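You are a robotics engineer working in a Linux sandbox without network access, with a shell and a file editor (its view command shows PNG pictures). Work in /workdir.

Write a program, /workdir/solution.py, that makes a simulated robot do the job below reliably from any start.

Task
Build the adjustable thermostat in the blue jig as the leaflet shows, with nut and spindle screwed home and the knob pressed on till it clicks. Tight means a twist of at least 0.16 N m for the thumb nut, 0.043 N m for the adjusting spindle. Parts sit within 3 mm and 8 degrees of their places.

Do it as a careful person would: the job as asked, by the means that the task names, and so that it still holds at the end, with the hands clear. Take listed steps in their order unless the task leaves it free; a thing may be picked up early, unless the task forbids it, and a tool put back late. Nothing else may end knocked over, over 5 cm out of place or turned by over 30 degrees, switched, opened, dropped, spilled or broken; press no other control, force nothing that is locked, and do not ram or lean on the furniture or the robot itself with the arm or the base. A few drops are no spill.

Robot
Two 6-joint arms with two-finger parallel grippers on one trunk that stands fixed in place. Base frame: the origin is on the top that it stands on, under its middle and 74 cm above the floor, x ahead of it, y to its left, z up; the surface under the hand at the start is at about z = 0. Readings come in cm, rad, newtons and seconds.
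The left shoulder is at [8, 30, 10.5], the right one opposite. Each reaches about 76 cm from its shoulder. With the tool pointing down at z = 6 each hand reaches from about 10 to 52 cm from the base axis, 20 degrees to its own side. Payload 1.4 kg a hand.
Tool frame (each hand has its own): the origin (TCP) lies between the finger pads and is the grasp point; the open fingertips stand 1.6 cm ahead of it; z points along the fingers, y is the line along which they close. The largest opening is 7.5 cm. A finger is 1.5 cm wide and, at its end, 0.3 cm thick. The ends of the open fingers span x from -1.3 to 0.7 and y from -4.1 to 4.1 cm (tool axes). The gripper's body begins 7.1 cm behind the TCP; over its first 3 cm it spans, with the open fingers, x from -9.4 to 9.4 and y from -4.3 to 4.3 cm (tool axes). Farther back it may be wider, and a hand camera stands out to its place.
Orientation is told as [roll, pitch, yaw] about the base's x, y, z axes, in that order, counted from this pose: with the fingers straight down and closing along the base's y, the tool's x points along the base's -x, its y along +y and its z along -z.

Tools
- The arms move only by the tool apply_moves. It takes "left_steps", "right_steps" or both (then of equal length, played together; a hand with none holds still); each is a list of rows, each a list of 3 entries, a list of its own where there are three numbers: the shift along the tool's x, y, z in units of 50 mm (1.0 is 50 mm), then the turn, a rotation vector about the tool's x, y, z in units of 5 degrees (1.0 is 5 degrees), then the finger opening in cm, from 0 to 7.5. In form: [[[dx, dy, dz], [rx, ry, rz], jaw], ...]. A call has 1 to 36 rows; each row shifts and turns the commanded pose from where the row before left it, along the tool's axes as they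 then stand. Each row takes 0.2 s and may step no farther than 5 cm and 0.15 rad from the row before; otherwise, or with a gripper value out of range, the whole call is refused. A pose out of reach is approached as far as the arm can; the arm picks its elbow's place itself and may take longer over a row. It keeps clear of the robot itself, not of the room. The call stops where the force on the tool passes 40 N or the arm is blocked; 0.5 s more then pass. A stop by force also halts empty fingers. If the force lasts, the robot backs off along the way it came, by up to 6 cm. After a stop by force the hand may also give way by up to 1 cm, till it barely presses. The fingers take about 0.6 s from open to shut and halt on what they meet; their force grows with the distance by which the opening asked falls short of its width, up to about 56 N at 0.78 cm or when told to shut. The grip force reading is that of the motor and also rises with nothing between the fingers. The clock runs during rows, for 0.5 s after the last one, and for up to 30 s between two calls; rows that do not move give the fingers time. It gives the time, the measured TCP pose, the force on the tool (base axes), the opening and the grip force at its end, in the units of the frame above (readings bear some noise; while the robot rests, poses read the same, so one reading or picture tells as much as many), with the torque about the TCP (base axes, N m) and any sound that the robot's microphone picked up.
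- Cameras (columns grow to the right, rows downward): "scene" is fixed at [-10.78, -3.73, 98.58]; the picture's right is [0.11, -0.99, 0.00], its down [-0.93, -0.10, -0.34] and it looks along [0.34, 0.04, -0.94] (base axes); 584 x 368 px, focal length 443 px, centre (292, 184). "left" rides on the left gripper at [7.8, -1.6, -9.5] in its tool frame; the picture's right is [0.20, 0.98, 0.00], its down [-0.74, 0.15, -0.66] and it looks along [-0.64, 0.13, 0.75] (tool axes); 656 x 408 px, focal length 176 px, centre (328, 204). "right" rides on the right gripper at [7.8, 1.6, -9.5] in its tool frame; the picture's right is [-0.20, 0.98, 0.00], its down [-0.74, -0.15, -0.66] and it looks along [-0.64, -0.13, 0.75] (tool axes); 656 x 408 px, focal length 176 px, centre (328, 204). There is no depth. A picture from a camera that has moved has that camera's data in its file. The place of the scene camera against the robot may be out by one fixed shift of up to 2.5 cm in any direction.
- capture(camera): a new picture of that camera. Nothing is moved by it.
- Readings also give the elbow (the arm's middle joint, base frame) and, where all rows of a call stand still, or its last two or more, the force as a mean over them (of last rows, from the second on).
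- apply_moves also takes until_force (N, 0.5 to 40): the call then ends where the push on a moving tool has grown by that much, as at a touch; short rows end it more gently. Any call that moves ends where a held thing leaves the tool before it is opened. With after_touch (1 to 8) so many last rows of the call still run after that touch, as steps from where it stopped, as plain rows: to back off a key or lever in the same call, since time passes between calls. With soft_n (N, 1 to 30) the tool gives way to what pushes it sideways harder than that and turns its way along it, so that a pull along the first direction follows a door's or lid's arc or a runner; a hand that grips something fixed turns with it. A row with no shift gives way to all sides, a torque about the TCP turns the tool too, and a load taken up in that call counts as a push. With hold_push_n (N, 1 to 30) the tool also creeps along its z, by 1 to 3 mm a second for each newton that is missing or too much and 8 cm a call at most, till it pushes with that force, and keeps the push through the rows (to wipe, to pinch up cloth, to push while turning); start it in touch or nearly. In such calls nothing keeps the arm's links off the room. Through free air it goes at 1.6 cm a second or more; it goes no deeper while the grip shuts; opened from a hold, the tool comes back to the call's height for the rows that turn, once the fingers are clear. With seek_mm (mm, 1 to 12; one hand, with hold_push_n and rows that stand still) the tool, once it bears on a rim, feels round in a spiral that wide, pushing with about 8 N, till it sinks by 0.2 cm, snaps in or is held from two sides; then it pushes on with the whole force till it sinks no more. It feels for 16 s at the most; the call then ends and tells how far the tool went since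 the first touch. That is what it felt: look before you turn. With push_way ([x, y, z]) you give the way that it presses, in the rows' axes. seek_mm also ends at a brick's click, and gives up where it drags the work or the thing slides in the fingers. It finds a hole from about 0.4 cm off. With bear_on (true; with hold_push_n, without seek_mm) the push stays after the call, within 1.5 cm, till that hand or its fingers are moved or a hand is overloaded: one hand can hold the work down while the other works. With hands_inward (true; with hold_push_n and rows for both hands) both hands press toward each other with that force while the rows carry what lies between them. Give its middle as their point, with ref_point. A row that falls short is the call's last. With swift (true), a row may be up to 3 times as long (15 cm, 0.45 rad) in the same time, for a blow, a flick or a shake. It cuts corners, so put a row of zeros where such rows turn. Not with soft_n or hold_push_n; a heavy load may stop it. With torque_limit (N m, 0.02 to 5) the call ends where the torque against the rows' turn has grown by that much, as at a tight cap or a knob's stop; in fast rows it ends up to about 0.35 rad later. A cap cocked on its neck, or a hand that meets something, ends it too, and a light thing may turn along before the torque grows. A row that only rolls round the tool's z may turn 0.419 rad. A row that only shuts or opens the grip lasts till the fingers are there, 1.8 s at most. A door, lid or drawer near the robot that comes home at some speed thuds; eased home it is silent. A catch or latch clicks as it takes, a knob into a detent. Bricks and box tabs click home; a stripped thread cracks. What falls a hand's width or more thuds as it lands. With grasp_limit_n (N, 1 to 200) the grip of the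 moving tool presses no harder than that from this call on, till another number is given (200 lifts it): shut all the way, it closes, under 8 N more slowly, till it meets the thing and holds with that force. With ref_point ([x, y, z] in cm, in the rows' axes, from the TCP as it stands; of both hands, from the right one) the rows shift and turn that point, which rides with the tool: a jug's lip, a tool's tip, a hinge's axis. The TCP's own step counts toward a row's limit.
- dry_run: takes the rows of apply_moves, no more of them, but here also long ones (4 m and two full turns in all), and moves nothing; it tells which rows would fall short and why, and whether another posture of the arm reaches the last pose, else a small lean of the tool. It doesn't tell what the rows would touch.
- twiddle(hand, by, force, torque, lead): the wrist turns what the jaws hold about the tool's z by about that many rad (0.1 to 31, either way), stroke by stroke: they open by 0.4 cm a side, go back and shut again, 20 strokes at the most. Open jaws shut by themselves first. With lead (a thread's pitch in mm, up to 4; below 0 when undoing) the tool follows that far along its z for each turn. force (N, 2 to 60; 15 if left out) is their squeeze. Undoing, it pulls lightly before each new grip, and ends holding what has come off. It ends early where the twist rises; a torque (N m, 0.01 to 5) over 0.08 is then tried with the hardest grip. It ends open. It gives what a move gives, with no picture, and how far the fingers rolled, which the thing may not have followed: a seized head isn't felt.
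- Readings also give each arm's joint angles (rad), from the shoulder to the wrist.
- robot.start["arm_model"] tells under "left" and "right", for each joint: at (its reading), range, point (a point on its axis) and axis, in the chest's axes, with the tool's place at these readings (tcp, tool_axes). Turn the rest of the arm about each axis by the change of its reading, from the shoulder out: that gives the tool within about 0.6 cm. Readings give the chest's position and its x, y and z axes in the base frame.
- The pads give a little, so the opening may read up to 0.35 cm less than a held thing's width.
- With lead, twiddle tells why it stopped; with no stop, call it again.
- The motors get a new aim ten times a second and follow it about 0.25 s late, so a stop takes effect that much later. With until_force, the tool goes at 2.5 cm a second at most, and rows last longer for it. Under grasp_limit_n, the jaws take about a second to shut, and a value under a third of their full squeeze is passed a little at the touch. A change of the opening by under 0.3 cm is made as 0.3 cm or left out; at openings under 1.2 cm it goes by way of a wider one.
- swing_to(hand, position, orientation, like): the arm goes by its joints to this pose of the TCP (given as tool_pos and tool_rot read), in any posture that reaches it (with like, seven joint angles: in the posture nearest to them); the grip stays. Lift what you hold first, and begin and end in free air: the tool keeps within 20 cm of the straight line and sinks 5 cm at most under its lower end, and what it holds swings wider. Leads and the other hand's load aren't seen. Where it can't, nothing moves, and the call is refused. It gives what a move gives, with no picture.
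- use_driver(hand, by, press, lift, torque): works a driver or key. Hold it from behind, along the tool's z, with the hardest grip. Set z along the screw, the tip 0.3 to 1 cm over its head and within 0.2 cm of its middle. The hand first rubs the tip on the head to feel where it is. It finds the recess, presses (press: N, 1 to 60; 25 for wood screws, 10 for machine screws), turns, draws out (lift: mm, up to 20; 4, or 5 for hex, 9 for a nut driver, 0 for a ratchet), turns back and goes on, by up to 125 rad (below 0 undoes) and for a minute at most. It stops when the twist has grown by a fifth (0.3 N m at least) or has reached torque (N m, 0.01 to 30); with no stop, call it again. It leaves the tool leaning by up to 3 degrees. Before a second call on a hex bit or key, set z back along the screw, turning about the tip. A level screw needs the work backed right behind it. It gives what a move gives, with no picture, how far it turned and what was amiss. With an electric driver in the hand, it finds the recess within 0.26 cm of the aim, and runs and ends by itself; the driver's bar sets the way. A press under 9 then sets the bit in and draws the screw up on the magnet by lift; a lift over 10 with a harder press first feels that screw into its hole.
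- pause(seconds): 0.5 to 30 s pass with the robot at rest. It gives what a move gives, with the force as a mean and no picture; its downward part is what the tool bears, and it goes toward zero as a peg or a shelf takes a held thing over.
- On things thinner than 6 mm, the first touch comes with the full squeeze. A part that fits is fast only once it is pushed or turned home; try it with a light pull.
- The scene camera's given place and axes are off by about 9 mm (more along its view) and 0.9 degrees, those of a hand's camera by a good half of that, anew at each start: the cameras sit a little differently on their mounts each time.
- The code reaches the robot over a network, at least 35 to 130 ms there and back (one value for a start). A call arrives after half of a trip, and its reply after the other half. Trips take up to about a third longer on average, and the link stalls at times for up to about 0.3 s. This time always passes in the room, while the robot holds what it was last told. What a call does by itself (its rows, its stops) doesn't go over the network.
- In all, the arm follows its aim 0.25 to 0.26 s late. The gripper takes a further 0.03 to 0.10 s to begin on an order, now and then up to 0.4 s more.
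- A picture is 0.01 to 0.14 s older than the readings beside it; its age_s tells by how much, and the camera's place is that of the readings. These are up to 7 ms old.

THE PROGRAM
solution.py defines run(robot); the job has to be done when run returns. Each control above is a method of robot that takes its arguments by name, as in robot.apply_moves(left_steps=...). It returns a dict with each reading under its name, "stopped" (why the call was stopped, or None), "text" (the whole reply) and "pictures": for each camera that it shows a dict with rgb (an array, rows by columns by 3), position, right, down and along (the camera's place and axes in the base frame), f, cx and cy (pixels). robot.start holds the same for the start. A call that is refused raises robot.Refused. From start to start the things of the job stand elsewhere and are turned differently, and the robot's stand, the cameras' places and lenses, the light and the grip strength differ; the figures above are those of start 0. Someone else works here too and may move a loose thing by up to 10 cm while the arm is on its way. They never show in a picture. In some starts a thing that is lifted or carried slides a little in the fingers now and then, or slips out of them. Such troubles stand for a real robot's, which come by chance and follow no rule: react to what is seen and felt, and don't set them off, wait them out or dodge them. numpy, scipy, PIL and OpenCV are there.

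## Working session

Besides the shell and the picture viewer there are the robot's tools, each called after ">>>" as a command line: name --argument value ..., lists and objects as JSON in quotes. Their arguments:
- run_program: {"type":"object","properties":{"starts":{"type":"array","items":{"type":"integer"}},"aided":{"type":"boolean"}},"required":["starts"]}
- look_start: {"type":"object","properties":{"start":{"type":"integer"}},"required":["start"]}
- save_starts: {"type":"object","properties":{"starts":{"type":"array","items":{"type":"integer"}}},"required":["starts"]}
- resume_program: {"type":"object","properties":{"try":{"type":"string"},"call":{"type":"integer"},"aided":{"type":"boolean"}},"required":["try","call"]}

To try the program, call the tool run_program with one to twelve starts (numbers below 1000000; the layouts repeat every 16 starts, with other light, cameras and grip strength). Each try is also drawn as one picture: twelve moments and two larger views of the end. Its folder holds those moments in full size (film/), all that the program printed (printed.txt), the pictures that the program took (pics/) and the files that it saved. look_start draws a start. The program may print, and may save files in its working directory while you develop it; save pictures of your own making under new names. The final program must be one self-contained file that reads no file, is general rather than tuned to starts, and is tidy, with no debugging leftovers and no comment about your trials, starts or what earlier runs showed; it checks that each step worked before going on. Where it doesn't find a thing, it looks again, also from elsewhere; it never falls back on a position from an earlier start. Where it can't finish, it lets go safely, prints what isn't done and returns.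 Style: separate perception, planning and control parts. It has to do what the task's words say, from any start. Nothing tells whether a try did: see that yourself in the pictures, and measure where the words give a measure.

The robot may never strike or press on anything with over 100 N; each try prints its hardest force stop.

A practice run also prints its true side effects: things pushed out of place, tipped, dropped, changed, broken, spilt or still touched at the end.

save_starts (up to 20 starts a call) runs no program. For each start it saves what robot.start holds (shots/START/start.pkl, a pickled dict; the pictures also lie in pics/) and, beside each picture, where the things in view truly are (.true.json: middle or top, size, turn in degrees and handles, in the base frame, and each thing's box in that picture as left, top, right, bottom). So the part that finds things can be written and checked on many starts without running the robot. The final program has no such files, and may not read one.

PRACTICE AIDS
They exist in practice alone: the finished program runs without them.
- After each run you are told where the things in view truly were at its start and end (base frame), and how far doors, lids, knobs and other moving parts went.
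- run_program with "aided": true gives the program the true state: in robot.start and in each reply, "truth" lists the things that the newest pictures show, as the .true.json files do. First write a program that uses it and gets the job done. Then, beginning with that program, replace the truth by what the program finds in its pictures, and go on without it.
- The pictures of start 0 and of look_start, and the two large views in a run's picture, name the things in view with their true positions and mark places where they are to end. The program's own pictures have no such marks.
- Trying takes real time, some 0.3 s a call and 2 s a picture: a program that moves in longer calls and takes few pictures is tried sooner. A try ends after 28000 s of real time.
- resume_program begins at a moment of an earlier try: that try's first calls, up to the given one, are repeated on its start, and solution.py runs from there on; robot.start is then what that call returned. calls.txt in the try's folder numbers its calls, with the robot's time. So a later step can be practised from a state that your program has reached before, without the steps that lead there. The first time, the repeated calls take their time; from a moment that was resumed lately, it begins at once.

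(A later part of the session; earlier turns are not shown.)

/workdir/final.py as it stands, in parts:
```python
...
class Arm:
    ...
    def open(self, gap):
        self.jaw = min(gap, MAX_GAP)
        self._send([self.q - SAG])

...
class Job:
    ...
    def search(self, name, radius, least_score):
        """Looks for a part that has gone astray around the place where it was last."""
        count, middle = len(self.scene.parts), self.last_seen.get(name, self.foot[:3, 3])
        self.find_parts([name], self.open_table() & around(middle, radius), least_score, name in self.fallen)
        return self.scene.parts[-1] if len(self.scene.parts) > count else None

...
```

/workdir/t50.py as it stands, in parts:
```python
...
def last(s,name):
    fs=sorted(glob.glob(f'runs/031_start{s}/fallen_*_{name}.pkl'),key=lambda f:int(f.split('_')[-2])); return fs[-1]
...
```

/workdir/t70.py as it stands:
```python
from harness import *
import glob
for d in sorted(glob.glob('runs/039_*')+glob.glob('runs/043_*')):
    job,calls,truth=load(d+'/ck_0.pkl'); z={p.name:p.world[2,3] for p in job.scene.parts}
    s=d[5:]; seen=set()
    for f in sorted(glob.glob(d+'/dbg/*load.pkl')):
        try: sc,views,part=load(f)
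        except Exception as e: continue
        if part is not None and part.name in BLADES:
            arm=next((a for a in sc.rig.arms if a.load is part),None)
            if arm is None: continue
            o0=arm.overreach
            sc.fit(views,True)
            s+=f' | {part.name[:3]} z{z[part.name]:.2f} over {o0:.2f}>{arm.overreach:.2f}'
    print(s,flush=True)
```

```bash
cd /workdir && for s in 71 51 57 47 64 69; do echo "== $s"; grep -h "PINOFF\|PINCH\|STRAIGHT\|pinchway\|LOWER pin\|EXAMINE pin\|DONE bimetal" runs/044_start$s/log.txt | sed 's/ z\[.*//' | cut -c1-150; done
```

```text
== 71
[956 551s] DONE bimetal T[22.5, 1.2, 2.8] -90/0
[1109 650s] LOWER pin True 0.21
[1129 672s] EXAMINE pin 0.78/122x4 1.26 [-0.1 -0.5 -0.4|22 30 -2620] tilt 1.6 T[22.5, -1.0, 3.2] 112/0
[1977 1169s] EXAMINE pin 0.86/144x5 1.39 [0.1 -0.4 -0.3|17 6 -2634] tilt 0.7 T[22.5, -1.0, 3.2] 112/0
[1977 1169s] PINOFF 0.04 T[22.5, 1.2, 2.8] -89/0
[1977 1169s] PINCH T[22.5, 1.2, 2.8] -89/0
[1995 1176s] pinchway 3.4s -1.21 right [-0. -0. -1.] [-0.23 -0.97  0.  ]
[2023 1202s] STRAIGHT T[22.4, 1.2, 2.8] -93/0
[2034 1213s] EXAMINE pin 0.95/109x4 1.54 [0.0 -0.3 -0.2|45 88 -2641] tilt 4.2 T[22.3, -1.0, 3.2] 109/0
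[2034 1213s] PINOFF 0.21 T[22.4, 1.2, 2.8] -93/0
== 51
[931 477s] DONE bimetal T[22.6, 6.2, 2.8] -89/0
[1101 577s] LOWER pin False 0.32
[1122 600s] LOWER pin True -0.05
[1142 624s] EXAMINE pin 0.79/135x4 1.27 [0.2 0.1 -0.2|-15 -56 2878] tilt 2.3 T[22.7, 4.0, 3.2] 109/0
[2106 1059s] EXAMINE pin 0.85/103x4 1.38 [0.1 0.2 -0.3|-22 -1 2885] tilt 0.9 T[22.8, 4.1, 3.2] 111/0
[2106 1059s] PINOFF 0.31 T[22.6, 6.3, 2.8] -86/0
[2106 1059s] PINCH T[22.6, 6.3, 2.8] -86/0
[2125 1068s] pinchway 3.3s -1.12 right [-0.  0. -1.] [-0.01 -1.   -0.  ]
[2147 1088s] STRAIGHT T[22.4, 6.3, 2.8] -90/0
[2163 1103s] EXAMINE pin 0.92/112x4 1.48 [0.3 0.2 -0.2|-33 -44 2825] tilt 2.2 T[22.4, 4.1, 3.2] 113/0
[2163 1103s] PINOFF 0.02 T[22.4, 6.3, 2.8] -90/0
== 57
[838 460s] DONE bimetal T[22.5, 16.2, 2.8] -91/0
[1003 559s] LOWER pin True -0.04
[1025 582s] EXAMINE pin 0.79/132x4 1.27 [0.1 -0.2 -0.3|12 -16 1832] tilt 1.0 T[22.6, 13.9, 3.2] 44/0
[1980 1118s] EXAMINE pin 0.85/124x4 1.37 [0.2 -0.6 -0.2|-10 -20 1831] tilt 1.1 T[22.5, 14.0, 3.2] 44/0
[1980 1118s] PINOFF 0.06 T[22.5, 16.2, 2.8] -90/0
[1980 1118s] PINCH T[22.5, 16.2, 2.8] -90/0
[1995 1126s] pinchway 2.9s -1.79 right [ 0.03  0.17 -0.99] [-0.24 -0.95 -0.17]
[2024 1154s] STRAIGHT T[22.5, 16.2, 2.8] -90/0
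[2038 1166s] EXAMINE pin 0.93/110x4 1.50 [0.1 -1.3 -0.1|1 48 1827] tilt 2.4 T[22.5, 13.9, 3.2] 44/0
[2038 1166s] PINOFF 0.01 T[22.5, 16.2, 2.8] -90/0
== 47
[796 424s] DONE bimetal T[22.5, -8.7, 2.8] -91/0
[914 510s] LOWER pin True -0.04
[933 529s] EXAMINE pin 0.91/139x4 1.47 [0.2 -0.1 -0.1|7 -15 2358] tilt 0.7 T[22.6, -10.9, 3.2] -108/0
[1666 929s] EXAMINE pin 0.85/106x4 1.37 [0.3 -0.8 -0.3|14 -22 2370] tilt 1.2 T[22.6, -11.0, 3.2] -108/0
[1666 929s] PINOFF 0.05 T[22.5, -8.7, 2.8] -89/0
[1666 929s] PINCH T[22.5, -8.7, 2.8] -89/0
[1685 938s] pinchway 3.5s -1.04 right [-0.   -0.09 -1.  ] [-0.03 -1.    0.09]
[1702 959s] STRAIGHT T[22.7, -8.7, 2.8] -85/0
[1720 976s] EXAMINE pin 0.52/154x5 1.13 [0.8 1.5 0.0|-127 113 2315] tilt 7.7 T[22.8, -11.0, 3.2] -108/0
[1738 995s] EXAMINE pin 0.68/196x5 1.28 [-0.0 2.8 -0.2|20 31 13] tilt 2.1 T[22.8, -11.0, 3.2] -108/0
[1814 1080s] LOWER pin False 0.32
[1829 1101s] LOWER pin False 0.33
[1848 1131s] LOWER pin True 0.03
[1867 1156s] EXAMINE pin 0.83/129x4 1.34 [0.2 -0.2 -0.2|4 -30 -1047] tilt 1.7 T[22.7, -10.9, 3.2] -171/0
[1867 1156s] PINOFF 0.17 T[22.6, -8.7, 2.8] -87/0
== 64
[867 453s] DONE bimetal T[27.5, 11.2, 2.8] -90/0
[1027 557s] LOWER pin False 0.33
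[1045 577s] LOWER pin True 0.06
[1065 597s] EXAMINE pin 0.96/121x4 1.55 [-0.3 -0.5 -0.1|64 5 -1308] tilt 3.4 T[27.6, 9.1, 3.2] -127/0
[2042 1094s] EXAMINE pin 0.86/115x4 1.39 [-0.1 0.1 -0.2|43 21 -1317] tilt 2.6 T[27.6, 9.0, 3.2] -128/0
[2042 1094s] PINOFF 0.12 T[27.5, 11.3, 2.8] -89/0
[2042 1094s] PINCH T[27.5, 11.3, 2.8] -89/0
[2053 1100s] pinchway 2.5s -1.78 right [ 0.    0.17 -0.98] [-0.   -0.98 -0.17]
[2079 1123s] STRAIGHT T[27.4, 11.3, 2.8] -90/0
[2098 1143s] EXAMINE pin 0.97/143x5 1.57 [0.1 -0.1 -0.0|7 -19 -1343] tilt 1.1 T[27.4, 9.0, 3.2] -126/0
[2098 1143s] PINOFF 0.00 T[27.4, 11.3, 2.8] -90/0
== 69
[849 481s] DONE bimetal T[27.5, 1.2, 2.8] -89/0
[1021 576s] LOWER pin True 0.25
[1041 596s] EXAMINE pin 0.81/139x4 1.31 [0.1 -0.3 -0.2|-5 2 785] tilt 0.3 T[27.6, -1.0, 3.2] -110/0
[1896 1064s] EXAMINE pin 0.93/121x4 1.51 [-0.2 -0.5 -0.2|44 16 803] tilt 2.6 T[27.5, -1.1, 3.2] -110/0
[1896 1064s] PINOFF 0.10 T[27.5, 1.2, 2.8] -89/0
[1896 1064s] PINCH T[27.5, 1.2, 2.8] -89/0
[1914 1072s] pinchway 3.6s -1.01 right [-0.  0. -1.] [ 0.01 -1.   -0.  ]
[1935 1092s] STRAIGHT T[27.5, 1.3, 2.8] -87/0
[1952 1108s] EXAMINE pin 0.83/169x5 1.35 [-0.2 -2.0 -0.6|-132 80 775] tilt 8.6 T[27.6, -0.9, 3.2] -111/0
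[1967 1121s] EXAMINE pin 0.91/185x5 1.47 [-0.0 -0.8 -0.2|-26 3 0] tilt 1.5 T[27.6, -0.9, 3.2] -111/0
[1967 1121s] PINOFF 0.13 T[27.5, 1.3, 2.8] -87/0
```

```bash
cd /workdir && awk '/DROPPED/{f=1} f' runs/044_start47/log.txt | grep -v "^\[[0-9 s]*\]   " | cut -c1-210 | head -60
```

```text
[2649 1533s] DROPPED [ 0.15 -0.34  0.  ]
[2649 1533s] RECOVER dropped for a test T[22.5, -8.3, 4.9] 57/179 z[4.8, 5.0]
[2649 1533s] CHECKPOINT r2649 call 2649
[2659 1538s] route right 1 0.1s [ 43.1 -30.9  27.9]
[2662 1541s] route left 1 0.1s [43.6 29.1 29.7]
[2667 1545s] route left 1 0.1s [16.9  8.1  6.5]
[2667 1545s] viewpoint left 0.5s [23.24 -2.51  1.  ] [-6.94  8.89 17.45]
[2671 1549s] route left 1 0.3s [43.6 29.1 29.7]
[2675 1553s] route right 1 0.1s [ 22.9 -23.5   6.7]
[2675 1553s] viewpoint right 0.5s [ 21.6  -13.37   1.  ] [ 2.73 -6.56 18.82]
[2679 1558s] objection 1 right hand would fall short: row 1 (row 1: joint 6 at its end (1 is at the shoulder); short by 15.5 cm and 2.304 rad; another posture of the arm reaches the last pose)
[2680 1558s] route right 3 0.6s [29.6 -5.2 13.5]
[2680 1558s] viewpoint right 1.2s [23.62 -9.53  1.  ] [-3.65 -4.16 17.17]
[2685 1565s] route right 1 0.3s [ 43.1 -31.   27.9]
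[2689 1568s] route left 1 0.1s [ 28.3 -14.1  15.5]
[2689 1568s] viewpoint left 0.6s [23.32 -9.59  1.  ] [-6.02 -2.52 19.03]
[2692 1573s] IDENT washer 4 1.1s ['0.48', '0.27', '0.25'] 0 None
[2693 1574s] route left 1 0.6s [43.6 29.1 29.7]
[2697 1577s] route left 1 0.1s [13.1 64.1 14.9]
[2697 1577s] viewpoint left 0.5s [17.24 58.08  1.  ] [ 3.59  1.36 21.92]
[2703 1582s] route left 1 0.1s [30.1 35.9 14.2]
[2703 1582s] viewpoint left 0.5s [33.24 31.07  1.  ] [-3.63 -3.93 21.53]
[2708 1586s] route left 1 0.1s [22.6 13.8 14.8]
[2708 1586s] viewpoint left 0.4s [16.24 11.07  1.  ] [ 1.64 -4.23 22.52]
[2713 1589s] route left 1 0.1s [38.1 55.4 14.7]
[2713 1589s] viewpoint left 0.5s [39.34 55.35  1.  ] [ 3.56 -9.82 18.81]
[2718 1593s] route left 2 0.2s [55.8 28.  12.8]
[2718 1593s] viewpoint left 0.6s [45.74 19.59  1.  ] [ 7.84  3.49 22.57]
[2723 1597s] route left 1 0.1s [ 4.8 72.9 15.6]
[2723 1597s] viewpoint left 0.5s [ 2.92 70.61  1.  ] [ 6.34 -8.84 16.48]
[2728 1602s] route left 1 0.1s [40.7 73.8 14.4]
[2728 1602s] viewpoint left 0.5s [33.83 69.71  1.  ] [ 7.51 -6.77 18.61]
[2729 1603s] TEXT apply_moves stopped in row 7 (left hand): the force on the tool passed its limit at 41 N (the readings are from after the stop); the commanded pose is now the measured one ["left joints allow 
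[2730 1604s] RECOVER the left arm was stopped: stopped in row 7 (left hand): the force on the tool passed its limit at 41 N (the readings are from after the stop); the commanded pose is now the measured one T[2
[2730 1604s] CHECKPOINT r2730 call 2730
[2731 1604s] route left 1 0.1s [43.6 29.1 29.7]
[2735 1608s] route left 1 0.1s [19.9  9.8  6. ]
[2735 1608s] viewpoint left 0.5s [23.24 -2.51  1.  ] [-1.83 12.3  16.97]
[2739 1613s] route left 1 0.3s [43.6 29.1 29.7]
[2743 1618s] route right 1 0.2s [ 21.3 -22.9   7.4]
[2743 1618s] viewpoint right 0.8s [ 23.79 -14.06   1.  ] [-4.73 -2.05 18.01]
[2748 1622s] route right 2 0.3s [16.3 -6.3 14.2]
[2748 1622s] viewpoint right 0.9s [22.25 -9.5   1.  ] [-2.21 -9.7  15.67]
[2753 1629s] route right 1 0.3s [ 43.1 -31.   27.9]
[2757 1633s] route left 1 0.1s [ 26.6 -13.2  15.6]
[2757 1633s] viewpoint left 0.6s [23.31 -9.78  1.  ] [-8.54 -3.09 16.81]
[2760 1639s] IDENT washer 4 1.4s ['0.54', '0.21', '0.21'] 0 None
[2761 1640s] route left 1 0.8s [43.6 29.1 29.7]
[2765 1643s] route left 1 0.2s [18.5 64.9 14.3]
[2765 1643s] viewpoint left 0.5s [17.24 58.08  1.  ] [ 5.59 -1.38 21.02]
[2771 1649s] route left 1 0.1s [37.5 35.9 14.3]
[2771 1649s] viewpoint left 0.5s [32.24 32.08  1.  ] [ 1.7  -6.44 18.53]
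[2776 1653s] route left 1 0.1s [23.7 14.  14.4]
[2776 1653s] viewpoint left 0.5s [20.24 14.07  1.  ] [-6.03 -5.97 17.93]
[2781 1657s] route left 1 0.1s [35.6 63.8 14.1]
[2781 1657s] viewpoint left 0.5s [40.26 58.7   1.  ] [-1.31 -3.78 20.5 ]
[2786 1662s] route left 2 0.2s [11.8 72.4 13.9]
[2786 1662s] viewpoint left 0.5s [ 5.68 71.31  1.  ] [ 2.3  -8.31 19.43]
[2787 1664s] TEXT apply_moves stopped in row 20 (left hand): the arm was blocked (forearm on something outside); the commanded pose is now the measured one ["left joints allow a turn about the tool's z of: [2.7
[2788 1664s] RECOVER the left arm was stopped: stopped in row 20 (left hand): the arm was blocked (forearm on something outside); the commanded pose is now the measured one T[22.5, -8.3, 4.9] 57/179 z[4.8, 5.0]
```

```bash
cd /workdir && for s in 47 71; do echo == $s; awk '/PINCH/{f=1} f; /STRAIGHT/{exit}' runs/044_start$s/log.txt | sed 's/ part \[.*//; s/^\[[0-9 s]*\] *//' | cut -c1-150; done
```

```text
== 47
PINCH T[22.5, -8.7, 2.8] -89/0 z[2.4, 3.1]
route right 2 0.6s [ 43.1 -31.   28. ]
pinchway 3.5s -1.04 right [-0.   -0.09 -1.  ] [-0.03 -1.    0.09]
route right 1 0.2s [ 23.1 -11.3   8.7]
look123 pin=1.00/12 jig=0.95/251 r[-1.1 0.3 0.3|-1 -2 0]
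settle True 1 [-2.4 0.2 27.8|1 0 -1] -> [-0.9 0.1 0.1|3 -1 -2]
look124 pin=1.00/13 jig=0.93/238 r[-0.4 0.3 -0.1|1 -1 -0]
settle True 1 [-1.2 -0.2 9.1|1 0 -2] -> [-0.1 0.0 -0.5|16 -21 -6]
look125 pin=1.00/13 jig=0.95/232 r[-0.5 -0.1 0.2|0 -0 -0]
settle True 2 [-0.2 0.1 6.3|16 -21 -6] -> [0.5 0.2 0.1|12 -18 -18]
look126 pin=0.93/14 jig=0.91/235 r[-0.0 0.5 -0.1|-0 -1 -1]
shut 0.68 45.00
settle True 1 [0.4 0.0 -3.5|-0 -0 -0] -> [0.4 -0.1 0.6|-9 12 1]
settle True 1 [0.9 0.0 -3.8|-9 12 1] -> [0.2 -0.2 0.5|-13 21 10]
STRAIGHT T[22.7, -8.7, 2.8] -85/0 z[2.4, 3.1]
== 71
PINCH T[22.5, 1.2, 2.8] -89/0 z[2.4, 3.1]
route right 1 0.5s [ 43.2 -29.3  29.8]
pinchway 3.4s -1.21 right [-0. -0. -1.] [-0.23 -0.97  0.  ]
route right 1 0.2s [23.3 -0.4  8.7]
look141 pin=0.88/16 jig=0.98/305 r[-1.5 1.1 0.0|3 -2 -1]
settle True 1 [-0.5 -4.2 27.4|7 1 3] -> [-0.8 -0.5 0.9|-8 0 2]
look142 pin=0.83/18 jig=0.98/257 r[-0.3 0.6 -0.0|1 2 -1]
settle True 2 [-0.6 -1.1 9.9|-9 -2 3] -> [0.1 0.4 0.0|-12 -16 4]
look143 pin=0.89/19 jig=0.98/252 r[-0.3 0.2 0.0|-0 -1 1]
settle True 2 [0.4 0.2 7.0|-12 -14 3] -> [-0.3 -0.2 0.5|-11 -11 -0]
look144 pin=0.89/18 jig=0.98/247 r[-0.1 -0.3 -0.3|1 1 -1]
settle True 5 [-0.2 0.1 0.8|-12 -12 1] -> [-0.0 0.2 0.4|-11 -14 10]
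look145 pin=0.85/20 jig=0.99/246 r[-0.3 -0.3 0.5|0 -2 2]
settle True 1 [0.3 0.6 -0.1|-12 -12 9] -> [0.2 -0.3 -0.3|-12 -12 -11]
look146 pin=0.94/18 jig=0.98/253 r[-0.1 -0.1 -0.2|1 -0 -2]
shut 0.70 42.70
settle False 2 [0.1 -0.0 -3.5|-0 -0 -0] -> [0.2 -0.0 -2.1|-1 6 2]
settle True 2 [0.3 -0.1 -6.6|-1 6 2] -> [0.2 -0.0 -1.9|-3 16 3]
STRAIGHT T[22.4, 1.2, 2.8] -93/0 z[2.4, 3.1]
```

```bash
cd /workdir && for s in 51 71 64; do echo == $s; grep -B9 -A1 -m1 "LOWER pin" runs/044_start$s/log.txt | sed 's/ sig \[[^]]*\]//; s/^\[[0-9 s]*\] *//' | cut -c1-190; done
```

```text
== 51
settle True 2 [-0.2 0.3 -9.1|2 -4 -25] -> [0.7 -0.0 0.8|2 -5 -14]
look61 pin=0.64/22 jig=0.94/663 HELD[-0 -0 -0|1/0 y0] l[0.0 -0.0 0.0|-0 0 -0] r[-0.3 0.4 0.1|-0 0 -0] part [-0.0 -0.0 0.0|0 -1 -0]
settle True 5 [0.3 -0.3 -7.1|2 -5 -14] -> [0.2 -0.0 -0.1|-2 -17 -20]
look62 pin=0.84/19 jig=0.93/649 HELD[-1 -1 0|2/1 y0] l[-0.0 -0.0 0.0|0 1 -1] r[0.2 -0.1 -0.1|0 2 -0] part [-0.0 0.0 -0.0|0 -1 -0]
settle True 4 [0.5 0.0 -0.2|-2 -19 -20] -> [0.1 0.0 -0.3|-2 -18 -23]
look63 pin=0.80/20 jig=0.92/648 HELD[-1 -0 0|1/1 y0] l[-0.0 -0.0 -0.0|-0 0 -0] r[-0.1 -0.2 -0.0|-0 -1 1] part [-0.0 0.0 -0.0|0 -1 -0]
settle False 4 [0.0 0.2 -6.3|-2 -16 -22] -> [-0.9 -0.2 -3.0|-2 -18 -15]
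look64 pin=0.76/17 jig=0.94/632 HELD[-0 -1 0|1/1 y0] l[0.0 -0.0 -0.0|-0 0 -0] r[-0.6 -0.3 -0.2|0 -2 -0] part [-0.1 -0.0 -0.0|0 -1 -0]
MOVED bimetal [ 22.6   6.2   2.8 -89.    0. ] -> [ 22.6   6.2   2.8 -89.    5. ]
LOWER pin False 0.32
settle False 8 [-1.4 0.3 6.2|-2 -15 -18] -> [-0.1 -0.1 1.1|-2 -12 -2]
== 71
look59 pin=0.91/23 jig=0.93/690 HELD[-8 -4 -0|0/0 y0] l[-0.1 -0.1 -0.0|0 0 -0] r[-0.2 0.3 0.0|0 1 1] part [-0.0 0.0 0.0|-0 0 -0]
settle True 2 [-0.2 0.3 -10.0|-2 -7 -26] -> [0.1 -0.3 1.0|1 -3 -26]
look60 pin=0.81/21 jig=0.96/687 HELD[-9 -4 -0|0/0 y0] l[-0.0 -0.0 0.0|0 0 -0] r[-0.3 -0.0 0.1|2 1 -0] part [-0.0 0.0 0.0|0 0 -0]
settle True 2 [0.1 -0.1 -6.7|1 -5 -26] -> [0.0 0.1 0.6|-13 -13 -19]
look61 pin=0.70/20 jig=0.96/686 HELD[-9 -4 0|1/1 y0] l[-0.1 0.0 -0.0|-0 -0 0] r[-0.1 0.4 -0.0|-0 -1 -0] part [-0.0 0.0 0.0|-0 0 -0]
settle True 3 [-0.4 -0.0 0.5|-12 -13 -19] -> [-0.1 -0.0 0.6|-12 -11 -28]
look62 pin=0.79/19 jig=0.96/688 HELD[-8 -3 -0|1/1 y0] l[0.1 0.1 0.0|-1 0 1] r[-0.2 -0.2 -0.2|2 0 0] part [0.0 -0.0 0.0|-0 0 -0]
settle True 4 [-0.0 0.3 -4.1|-11 -13 -28] -> [0.0 0.3 -0.4|-19 -17 -25]
look63 pin=0.25/8 jig=0.96/685 HELD[-8 -3 -0|1/2 y0] l[-0.0 0.0 -0.0|-0 0 0] r[0.2 0.2 -0.0|0 -0 -1] part [0.0 -0.0 -0.0|-0 0 -0]
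LOWER pin True 0.21
settle True 1 [0.0 -0.0 -3.5|-0 -0 -0] -> [-0.4 0.1 -1.8|-1 1 -1]
== 64
settle True 1 [-0.1 -0.2 -9.1|9 8 -3] -> [0.1 -0.6 -0.8|1 1 -3]
look61 pin=0.74/27 jig=0.88/568 HELD[-3 0 0|1/0 y0] l[-0.1 0.0 0.1|-1 0 -0] r[0.1 0.0 0.0|0 -0 -0] part [-0.0 0.0 -0.0|-0 2 -0]
settle True 5 [0.1 -0.5 -8.8|2 0 -3] -> [-0.1 -0.1 0.5|26 21 -24]
look62 pin=0.86/14 jig=0.87/562 HELD[-2 -1 -1|3/2 y0] l[-0.5 0.4 -0.0|0 -2 -0] r[-0.0 -0.0 -0.0|0 -0 -0] part [-0.0 0.0 -0.0|-0 1 -0]
settle True 3 [-0.0 0.6 0.5|27 18 -24] -> [0.1 0.1 0.4|27 18 -37]
look63 pin=0.93/14 jig=0.87/558 HELD[-3 -0 -1|3/2 y0] l[-0.1 0.0 0.0|0 -0 1] r[0.0 -0.1 0.0|1 -0 1] part [-0.0 0.0 -0.0|-0 1 -0]
settle False 4 [0.2 0.2 -5.4|27 17 -36] -> [0.3 -1.0 -3.3|23 18 19]
look64 pin=0.78/9 jig=0.87/556  l[-0.3 -0.1 -0.0|1 -0 -1] r[-0.0 0.0 -0.0|-0 -0 0] part [-0.1 0.0 -0.1|-1 1 -0]
MOVED bimetal [ 27.5  11.2   2.8 -90.    0. ] -> [ 27.5  11.2   2.8 -90.    6. ]
LOWER pin False 0.33
settle True 2 [0.6 -0.8 6.0|23 17 19] -> [0.2 -0.2 -0.6|8 -1 80]
```

View /workdir/runs/044_start47/film.png

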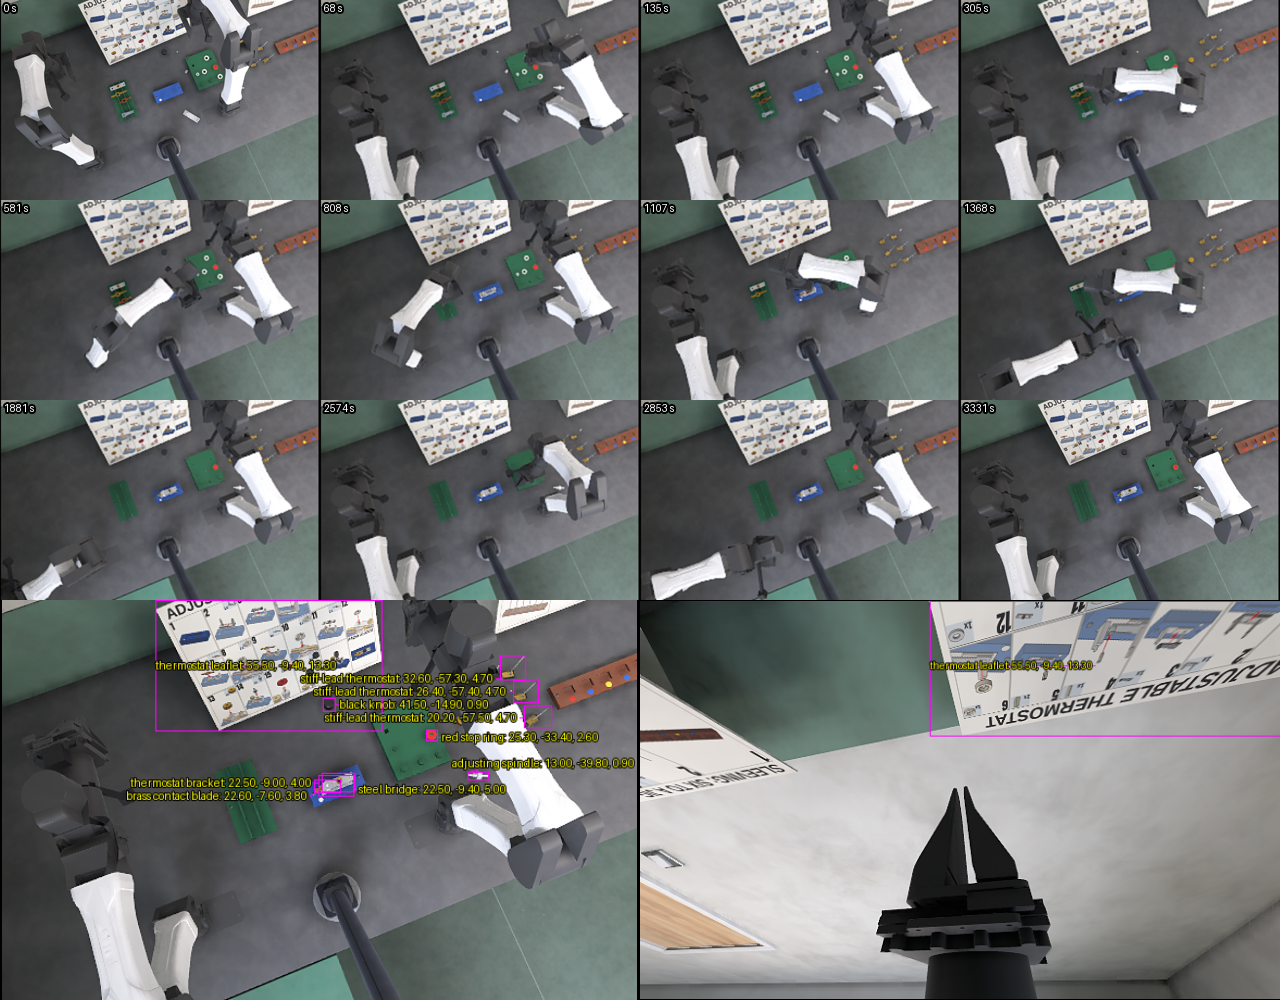

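```bash
cd /workdir && for f in runs/039_*/log.txt runs/04[23]_*/log.txt; do grep -B7 -m1 "LOWER pin" $f | grep "settle\|MOVED" | tail -3 | sed 's/^\[[0-9 s]*\] *//; s/|[^]]*\]/]/g; s/settle //; s/MOVED bimetal.*->/M/' | tr '\n' ';' | tr -s ' '; echo; done; echo; awk '/transfer brass/{f=1} f; /RECOVER the brass/{exit}' runs/044_start71/log.txt | sed 's/ sig \[[^]]*\]//; s/^\[[0-9 s]*\] *//; s/ l\[.*part/ part/' | cut -c1-150 | grep -v "^route\|^objection" | tail -48
```

```text
True 6 [0.3 0.2 -8.0] -> [-0.2 -0.1 -0.4];True 4 [-0.3 -0.2 -5.1] -> [-0.1 0.0 -0.4];True 1 [0.1 -0.3 -2.4] -> [0.3 -0.3 -0.1];
False 4 [-0.3 0.1 -4.8] -> [-0.0 0.2 0.5];True 4 [-0.1 -0.1 -1.8] -> [0.0 -0.2 -0.2];M [ 22.6 6.2 2.8 -88. 0. ];
True 1 [-0.4 0.1 -0.3] -> [0.0 -0.1 -0.3];True 2 [-0.0 -0.1 -5.0] -> [-0.1 0.1 -0.0];True 1 [0.3 -0.6 -2.7] -> [0.5 0.5 -0.7];
False 4 [0.3 -0.1 -4.3] -> [0.5 -0.0 -0.8];True 2 [0.5 0.1 -3.3] -> [-0.0 -0.4 0.2];M [ 22.5 11.3 2.8 -88. 0. ];
True 3 [-0.2 0.1 -3.7] -> [-0.1 -0.2 -0.2];True 2 [0.1 0.0 -2.2] -> [0.1 0.3 0.1];M [ 27.5 1.3 2.8 -88. 1. ];
True 2 [-0.3 0.6 0.6] -> [-0.2 -0.2 0.6];False 4 [-0.2 -0.2 -3.9] -> [0.4 0.4 0.4];M [ 27.5 1.2 2.8 -87. 0. ];
True 3 [-0.1 -0.2 -4.3] -> [-0.3 -0.0 -0.6];True 4 [0.4 0.8 -2.9] -> [0.1 0.4 0.6];M [ 22.6 1.2 2.8 -87. 1. ];
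False 4 [0.1 -0.1 -4.0] -> [0.1 -0.0 -1.0];False 4 [0.2 0.5 -3.7] -> [1.0 -0.2 -0.8];M [ 22.6 6.3 2.8 -87. 0. ];
False 4 [0.0 0.1 -4.8] -> [-0.2 -0.1 0.4];M [ 22.5 16.2 2.8 -89. 0. ];True 1 [-1.1 -0.2 -2.9] -> [-0.4 -0.1 0.4];
True 5 [-0.6 -0.5 -0.6] -> [-0.2 -0.1 -0.2];True 2 [0.4 -0.1 -0.4] -> [-0.2 -0.2 -0.0];True 2 [-0.2 -0.0 -4.5] -> [-0.2 -0.1 -0.3];
True 1 [-0.2 -0.2 -3.7] -> [-0.3 -0.1 -0.3];True 2 [-0.1 -0.4 -2.5] -> [0.1 0.4 0.1];M [ 27.5 -3.8 2.8 -89. 2. ];
False 4 [-0.2 -0.2 -3.4] -> [0.4 0.3 0.0];False 4 [0.3 -0.7 -2.0] -> [1.1 0.1 -0.1];M [ 22.5 6.2 2.8 -90. 1. ];
M [ 27.5 1.2 2.8 -89. 3. ];True 2 [0.2 -0.2 -2.3] -> [0.2 -0.2 -0.6];M [ 27.5 1.1 2.8 -89. 6. ];
True 4 [0.4 0.6 -0.3] -> [-0.1 0.2 -0.5];True 3 [0.0 0.1 -5.0] -> [0.1 0.1 -0.3];True 1 [0.1 0.4 -2.5] -> [-0.5 0.1 0.0];
True 3 [0.1 -0.4 -0.3] -> [-0.0 -0.2 -0.3];False 4 [-0.2 -0.3 -4.7] -> [-0.3 -0.3 -0.9];True 2 [0.7 0.6 -2.8] -> [0.2 0.2 -0.2];
True 2 [0.1 0.1 -3.8] -> [0.2 -0.1 -0.3];True 3 [-0.4 -1.5 -2.7] -> [-0.0 0.2 0.1];M [ 22.6 1.3 2.8 -84. 0. ];
True 4 [0.2 0.3 -4.5] -> [0.3 0.2 -0.6];True 2 [0.4 -0.1 -2.8] -> [0.4 0.2 0.4];M [ 27.5 1.2 2.8 -89. 2. ];
M [ 22.5 1.1 2.8 -90. 6. ];True 4 [-0.3 0.2 -4.2] -> [0.0 0.6 0.7];M [ 22.6 1.3 2.8 -88. 2. ];

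settle True 2 [-0.3 0.5 0.3|-12 -7 -8] -> [-0.1 -0.2 -0.0|-21 -11 -11]
look171 brass=0.68/403 jig=0.94/618 HELD[-9 -3 1|4/1 y0] part [-0.0 0.0 -0.0|1 1 0]
settle True 5 [0.4 -1.0 -0.0|-22 -12 -14] -> [0.1 -0.1 0.5|-8 -7 -5]
look172 brass=0.67/398 jig=0.96/552 HELD[-10 -3 1|3/1 y-0] part [0.0 -0.0 0.0|3 -0 -0]
settle True 1 [-0.5 0.7 0.3|-9 -6 -1] -> [0.0 0.2 -0.0|-16 -9 -6]
look173 brass=0.70/400 jig=0.96/616 HELD[-9 -3 1|4/1 y1] part [-0.0 -0.0 0.0|-1 0 -0]
settle False 4 [0.0 -0.1 -5.5|-17 -8 -5] -> [-0.3 -0.1 -2.5|-16 -15 -6]
look174 brass=0.74/387 jig=0.95/618 HELD[-9 -4 1|6/2 y0] part [-0.1 0.1 0.0|5 -1 2]
LOWER brass False 0.25
settle True 5 [-0.3 -0.3 6.5|-24 -15 -13] -> [-0.0 0.1 0.9|-7 6 -2]
look175 brass=0.72/404 jig=0.96/530 HELD[-9 -3 2|4/0 y0] part [0.0 -0.0 0.1|3 1 -0]
RELOCATE brass 2 0.72 -> 0.77/399 [-0.7 -0.2 1.3|-1 35 5] HELD[-9 -4 0|4/2 y-0]
look176 brass=0.77/399 jig=0.96/531 HELD[-9 -4 0|4/2 y-0] part [-0.7 -0.3 1.5|4 41 5]
settle True 2 [0.8 0.7 -3.8|-11 -37 -30] -> [0.0 -0.2 0.0|-4 -30 2]
look177 brass=0.77/401 jig=0.94/546 HELD[-9 -4 1|4/3 y-0] part [0.0 -0.0 0.1|9 9 -1]
settle False 8 [-0.1 0.4 0.3|-12 -40 5] -> [0.1 -0.0 -0.0|-12 -41 12]
look178 brass=0.78/400 jig=0.95/539 HELD[-8 -4 -0|4/2 y0] part [0.0 -0.0 -0.0|2 -1 -0]
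settle False 4 [-0.3 -0.1 -5.8|-12 -38 14] -> [-0.3 0.2 -3.9|-19 -32 10]
look179 brass=0.75/396 jig=0.95/544 HELD[-8 -4 -0|4/3 y-0] part [-0.1 0.0 -0.0|7 2 -2]
MOVED tube [ 22.6   3.1   3.6 179.    0. ] -> [  22.6    3.1    3.6 -180.     1. ]
LOWER brass False 0.38
settle True 3 [0.3 -0.0 5.2|-26 -35 12] -> [0.2 -0.1 -0.5|-8 -4 0]
look180 brass=0.76/404 jig=0.94/540 HELD[-9 -4 0|3/1 y0] part [-0.1 -0.0 0.0|5 -1 0]
look181 brass=0.75/404 jig=0.95/539 HELD[-9 -4 0|3/1 y0] part [-0.2 -0.0 -0.1|6 -0 0]
settle True 2 [-0.9 0.2 -3.6|-15 -1 -22] -> [0.0 0.1 -0.2|-7 -13 -4]
look182 brass=0.75/403 jig=0.95/545 HELD[-8 -4 1|4/1 y0] part [-0.0 -0.0 0.1|6 1 -0]
settle False 4 [0.0 0.0 -5.9|-14 -15 -4] -> [-0.0 0.0 -2.9|-8 -27 9]
look183 brass=0.78/396 jig=0.95/539 HELD[-9 -5 0|6/2 y-0] part [-0.1 0.0 0.2|13 -1 2]
LOWER brass False 0.35
settle False 8 [0.4 -0.3 5.5|-23 -29 5] -> [-0.1 0.9 0.4|2 3 1]
look184 brass=0.74/401 jig=0.95/547 HELD[-9 -4 0|5/0 y-0] part [0.0 -0.0 0.1|5 -0 -1]
look185 brass=0.75/398 jig=0.95/546 HELD[-9 -4 0|5/1 y-0] part [0.1 -0.1 0.1|8 -0 -2]
settle True 2 [-0.5 -0.1 -2.7|-9 7 30] -> [-0.1 -0.2 0.1|-15 -1 -3]
look186 brass=0.77/398 jig=0.95/547 HELD[-9 -4 -0|5/2 y-0] part [-0.0 0.0 0.1|11 1 1]
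settle False 8 [-0.4 0.0 -0.1|-26 -3 -4] -> [-0.4 0.1 -0.3|-19 0 5]
look187 brass=0.73/399 jig=0.94/544 HELD[-9 -4 -0|4/1 y0] part [0.0 0.0 0.0|6 -1 0]
settle True 5 [-0.6 0.7 -0.1|-23 0 7] -> [-0.1 -0.1 -0.3|-30 -4 8]
look188 brass=0.78/398 jig=0.94/547 HELD[-8 -4 1|5/2 y0] part [0.0 0.0 0.0|5 1 -0]
settle True 8 [-0.1 -0.5 -0.3|-37 -4 9] -> [-0.2 -0.0 0.5|-33 -2 11]
look189 brass=0.79/400 jig=0.95/542 HELD[-9 -4 0|5/2 y-0] part [-0.0 0.0 0.0|4 -0 0]
settle False 4 [-0.2 0.1 -5.3|-37 -2 9] -> [-0.1 -0.3 -3.0|-36 -12 11]
look190 brass=0.79/387 jig=0.94/550 HELD[-8 -4 0|7/3 y-0] part [-0.1 0.0 0.3|9 2 1]
MOVED copper [ 22.6   2.8   3.4 -92.    0. ] -> [ 22.6   2.9   3.3 -90.    0. ]
LOWER brass False 0.34
settle True 2 [-0.1 -0.5 5.6|-44 -16 12] -> [0.2 -0.4 -0.6|-8 3 1]
look191 brass=0.75/404 jig=0.94/547 HELD[-9 -4 0|5/1 y-0] part [-0.0 -0.0 0.1|4 2 -0]
look192 brass=0.75/402 jig=0.94/545 HELD[-9 -4 0|5/1 y0] part [-0.0 -0.0 0.2|10 1 -1]
RECOVER the brass has slid too far up between the fingers T[22.5, 2.4, 5.1] -90/5 z[4.8, 5.4]
```

```bash
cd /workdir && cat > t73.py <<'E'
import glob,re,collections
R=collections.defaultdict(list)
for f in sorted(glob.glob('runs/039_*/log.txt')+glob.glob('runs/04[2-9]_*/log.txt')):
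    L=open(f).read().split('\n'); last=[]; out=collections.defaultdict(str)
    for l in L:
        m=re.search(r'HELD\[.*\|(\d+)/(\d+) y(-?\d+)',l)
        if m: last.append(m.groups())
        m=re.search(r'PICKED (\w+)',l)
        if m and out[m[1]]: out[m[1]]+='|'
        m=re.search(r'LOWER (\w+) (\w+) (\S+)',l)
        if m and m[1] in('bimetal','copper','brass','bridge'):
            t=last[-2]; out[m[1]]+=f"{'+' if m[2]=='True' else 'x'}{t[0]}/{t[1]}"
    for k,v in out.items():
        if v: R[k].append(v)
for k,v in R.items(): print(k,' '.join(v))
E
python3 t73.py; grep -h LOWER runs/044_*/log.txt | awk '{print $4,$5}' | sort | uniq -c | tr '\n' ';' | tr -s ' '
```

```text
bimetal +2/2 +2/2 +4/3 +2/2 +4/3 +5/3 +2/2 +3/2 +3/3 +3/2 +3/3 +3/3 +3/3 +3/3 +3/3 +2/2 +3/3 +4/3 +2/3 +2/1 +3/2 +2/2 +3/3 +3/3
copper +3/3 +2/2 +3/3 +2/2 +2/2 +3/3 +3/2 +3/3 +1/2 +2/2 x2/1+2/1 +4/4 x3/2+1/1 +1/2 +2/2 +2/2 +2/3 +2/3 x3/2+3/1 x0/2x1/1+2/1
brass +2/2 +4/1 +1/1 +1/2 +2/1 +2/2 +1/2 +2/2 +3/3 +2/2 x1/2+2/2 +2/2 x1/2+2/1 +1/1 x2/3x2/2+2/2 +1/2 x2/2+4/2 x6/2x6/1x4/1x4/2x4/1x5/2|+1/2
bridge +2/2 +2/2 +2/2 +2/2 +2/2 +2/2 +2/2 +2/2 +3/3 +2/2 +1/1 +2/2 +1/1 +3/3 +3/3 +2/3 +2/2 +2/2
 6 bimetal True; 6 bracket True; 10 brass False; 6 brass True; 6 bridge True; 3 copper False; 6 copper True; 4 pin False; 7 pin True; 18 spacer True; 1 tube False; 6 tube True; 3 washer True;
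```

```bash
cd /workdir && ./py - <<'E'
import cv2,numpy as np
ims=[cv2.imread(f'runs/044_start71/dbg/{n:04d}.jpg') for n in (173,179)]
cv2.imwrite('v/m.png',np.vstack(ims))
E
```

```text
(no output)
```

View /workdir/v/m.png

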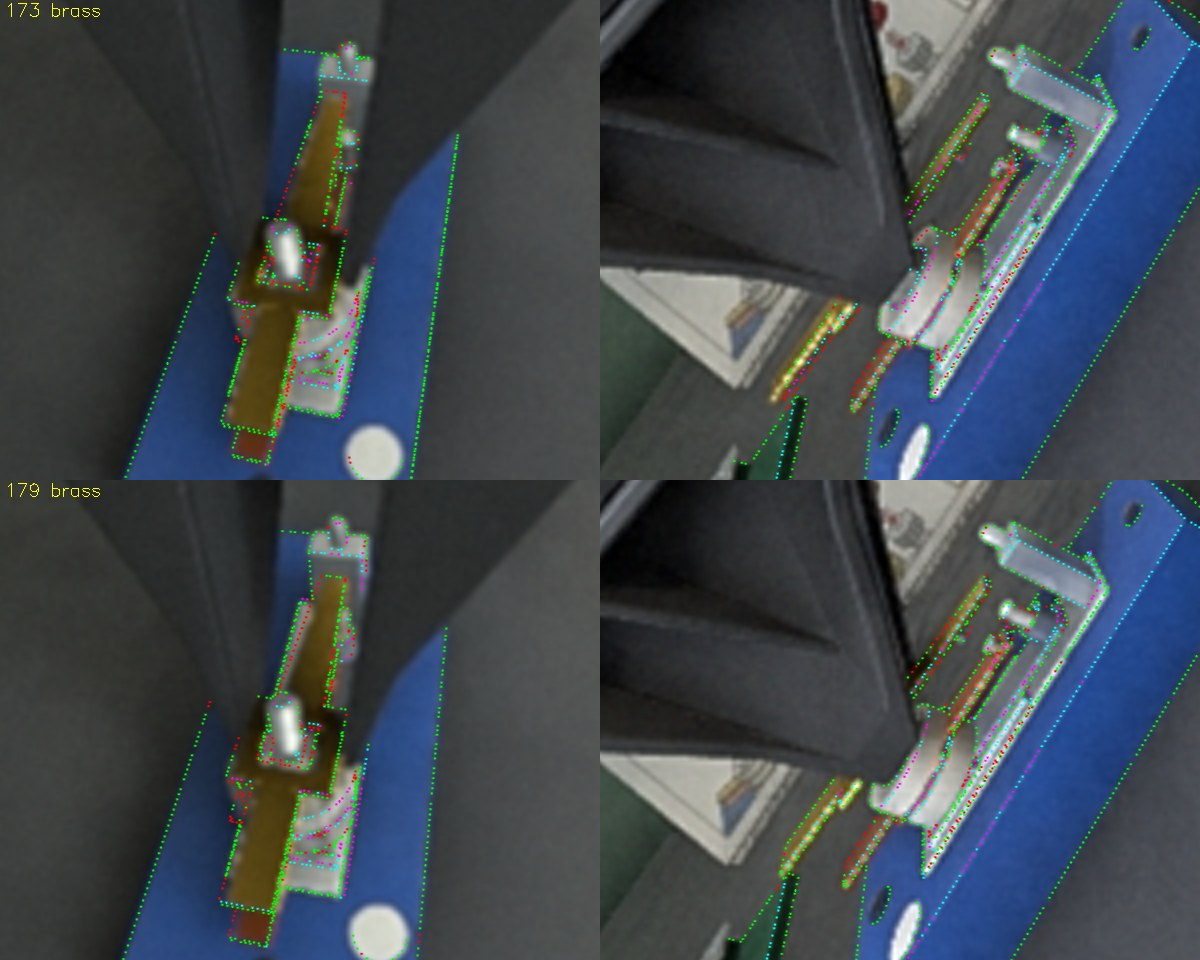

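```bash
cd /workdir && sed -i "s/glob.glob('runs\/039_\*')+glob.glob('runs\/043_\*')/glob.glob('runs\/044_*')/; s/ z{z\[part.name\]:.2f} over/ /" t70.py && timeout 550 ./py t70.py; grep -H "LOWER brass\|LOWER copper" runs/044_*/log.txt | sed 's/runs.044_start//; s/.log.txt:.*LOWER//' | tr '\n' ';'; echo; grep -h "LOWER brass" runs/039_*/log.txt | awk '{printf "%s %s;",$5,$6}'; echo;  grep -H "transfer brass" runs/044_*/log.txt | sed 's/runs.//; s/.log.txt//; s/\[[0-9]* [0-9]*s\]//' | cut -c1-200
```

```text
044_start47 | bim  0.31>0.32 | cop  0.34>0.33 | bra  0.37>0.36 | bra  0.33>0.33
044_start51 | bim  -0.05>-0.05 | cop  0.32>0.33 | bra  0.26>0.27
044_start57 | bim  0.27>0.26 | cop  0.29>0.28 | bra  0.26>0.25 | bra  0.19>0.19 | bra  0.17>0.17
044_start64 | bim  0.26>0.24 | cop  0.36>0.30 | bra  0.32>0.30
044_start69 | bim  -0.05>-0.05 | cop  0.28>0.28 | cop  0.28>0.29 | bra  0.30>0.29 | bra  0.30>0.35
044_start71 | bim  0.49>0.47 | cop  0.38>0.38 | cop  0.37>0.38 | cop  0.39>0.41 | bra  0.29>0.28 | bra  0.28>0.31 | bra  0.32>0.36 | bra  0.35>0.44 | bra  0.41>0.39 | bra  0.43>0.45 | bra  0.53>0.56 | bra  0.56>0.36 | bra  0.10>0.10
47 copper True -0.05;47 brass False 0.34;47 brass True 0.02;51 copper True 0.02;51 brass True 0.08;57 copper True 0.05;57 brass False 0.28;57 brass False 0.27;57 brass True -0.07;64 copper True -0.03;64 brass True 0.07;69 copper False 1.12;69 copper True 0.01;69 brass False 0.30;69 brass True 0.09;71 copper False 1.10;71 copper False 1.13;71 copper True 0.08;71 brass False 0.25;71 brass False 0.32;71 brass False 0.25;71 brass False 0.38;71 brass False 0.35;71 brass False 0.34;71 brass True -0.18;
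True 0.10;True 0.06;True 0.10;True 0.10;True 0.09;True 0.05;True 0.04;True 0.07;True 0.06;True 0.04;False 0.39;True 0.08;True 0.13;
044_start47: transfer brass [31.39 11.61  1.44] 35.8s 292 0 direct 0.74 left contact [ 1.03 -0.   -0.24] toolz [-0.01 -0.18 -0.98] toolx [ 0.01  0.98 -0.18] [ 0.03  0.98 -0.17]
044_start51: transfer brass [28.53 27.23  1.44] 40.1s 322 0 direct 0.95 left contact [ 0.77 -0.   -0.3 ] toolz [-0.01 -0.   -1.  ] toolx [ 0.01  1.   -0.  ] [0.01 1.   0.  ]
044_start57: transfer brass [29.63 36.44  1.44] 49.8s 341 0 direct 1.25 left contact [ 0.77 -0.   -0.3 ] toolz [-0.  0. -1.] toolx [-0.02  1.    0.  ] [0.01 1.   0.  ]
044_start64: transfer brass [35.38 31.88  1.45] 44.9s 311 0 direct 1.25 left contact [ 0.77  0.   -0.3 ] toolz [ 0.01 -0.01 -1.  ] toolx [ 0.02  1.   -0.01] [0. 1. 0.]
044_start69: transfer brass [33.46 21.61  1.47] 41.7s 275 0 direct 1.25 left contact [ 0.77  0.   -0.3 ] toolz [ 0. -0. -1.] toolx [ 0.04  1.   -0.  ] [-0.01  1.    0.  ]
044_start71: transfer brass [29.14 22.66  1.46] 35.7s 303 0 direct 0.97 left contact [ 0.77 -0.   -0.3 ] toolz [ 0.   -0.01 -1.  ] toolx [-0.01  1.   -0.01] [-0.01  1.    0.  ]
044_start71: transfer brass [29.02 22.63  1.45] 33.0s 272 0 direct 0.79 left contact [ 0.74  0.   -0.31] toolz [ 0.01  0.04 -1.  ] toolx [-0.05  1.    0.04] [-0.02  1.    0.09]
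```

```bash
cd /workdir && grep -H "transfer bimetal" runs/044_*/log.txt | sed 's/runs.//; s/.log.txt//; s/\[[0-9]* [0-9]*s\]//' | cut -c1-170; for s in 51 69; do awk '/transfer bimetal/{f=1} f; /PICKED bimetal/{exit}' runs/044_start$s/log.txt | sed 's/ sig \[[^]]*\]//; s/^\[[0-9 s]*\] *//; s/ jig=.*part/ part/' | cut -c1-130 | grep -v "^route\|^objection\|^transfer" | tail -9; done; grep -n "def hand_points" -A12 src/*.py
```

```text
044_start47: transfer bimetal [21.59 12.39  1.43] 47.9s 398 0 direct 1.05 left contact [-0.78  0.   -0.32] toolz [ 0.01  0.   -1.  ] toolx [0.02 1.   0.  ] [ 0.03  1.   -
044_start51: transfer bimetal [21.16 27.57  1.44] 60.7s 492 0 direct 0.86 left contact [-0.78 -0.   -0.32] toolz [ 0.  0. -1.] toolx [-0.03  1.    0.  ] [ 0.01  1.   -0. 
044_start57: transfer bimetal [19.97 37.46  1.41] 72.1s 464 0 direct 1.09 left contact [-0.78  0.   -0.32] toolz [ 0. -0. -1.] toolx [-0.12  0.99 -0.  ] [0.02 1.   0.  ]
044_start64: transfer bimetal [25.88 32.61  1.39] 76.7s 503 0 direct 0.66 left contact [-1.01  0.   -0.31] toolz [ 0.02  0.18 -0.98] toolx [0.09 0.98 0.18] [0.01 0.98 0.1
044_start69: transfer bimetal [24.23 22.68  1.43] 62.9s 414 0 direct 1.02 left contact [-0.78  0.   -0.32] toolz [ 0.02 -0.   -1.  ] toolx [0.01 1.   0.  ] [-0.01  1.    
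044_start71: transfer bimetal [19.84 22.56  1.41] 59.5s 422 0 direct 0.85 left contact [ 1.3  0.  -0.2] toolz [ 0.05 -0.26 -0.96] toolx [-0.12  0.96 -0.26] [-0.01  0.97 -
settle False 8 [-0.7 -0.1 3.6|-3 -20 8] -> [-0.9 -0.8 4.2|16 -13 -3]
look39 bimet=0.92/205 part [-0.0 -0.0 0.0|0 0 -0]
settle False 8 [-0.4 -0.1 3.7|16 -11 -2] -> [-0.9 -1.1 3.7|0 -6 -3]
look40 bimet=0.89/207 part [-0.0 -0.0 0.0|0 0 -0]
shut 1.75 16.20
look41 bimet=0.91/171 part [-0.1 -0.1 0.1|5 -4 6]
settle True 1 [0.0 0.0 -3.5|-0 -0 -0] -> [0.0 0.5 0.8|19 8 -1]
settle True 1 [0.1 0.5 -3.7|19 8 -1] -> [0.1 -0.2 0.9|15 6 -12]
PICKED bimetal left 1.75 T[20.8, 25.6, 4.9] -88/1 z[4.5, 5.3]
settle False 8 [0.3 -0.0 4.0|-6 -21 12] -> [-0.4 -0.2 4.0|3 -16 -0]
look38 bimet=0.76/208 part [-0.0 -0.0 0.0|0 -0 -0]
settle False 8 [0.1 -0.1 3.9|3 -16 0] -> [-0.3 -0.3 4.0|9 -16 -3]
look39 bimet=0.75/209 part [-0.0 -0.0 0.0|0 -0 -0]
shut 1.74 15.70
look40 bimet=0.76/131 part [-0.1 0.0 -0.0|1 -2 -12]
settle False 2 [0.0 0.1 -3.5|-0 -0 -0] -> [-0.9 1.2 -3.2|-5 -4 -2]
settle False 2 [-0.8 1.3 -7.7|-5 -4 -2] -> [0.0 1.2 -2.4|8 16 -17]
PICKED bimetal left 1.74 T[25.0, 20.6, 4.8] -94/2 z[4.4, 5.3]
src/f_arm.py:37:def hand_points(gap):
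src/f_arm.py-38-    """Points on the edges of a hand with its fingers so far apart (tool frame)."""
src/f_arm.py-39-    fingers = [np.vstack([shape.edges[::4, :3], shape.pieces[0].corners]) + [0, side * gap / 2, 0]
src/f_arm.py-40-               for shape, side in zip(FINGERS, (1, -1))]
src/f_arm.py-41-    return np.vstack(fingers + [SHAPES[name].edges[:, :3] for name in ("palm", "stalk")])
src/f_arm.py-42-
src/f_arm.py-43-
src/f_arm.py-44-class Arm:
src/f_arm.py-45-    """One arm: where its hand truly is, and how to bring it elsewhere."""
src/f_arm.py-46-
src/f_arm.py-47-    def __init__(self, rig, side):
src/f_arm.py-48-        start, self.belief = rig.robot.start, rig.belief
src/f_arm.py-49-        self.rig, self.side = rig, side
```

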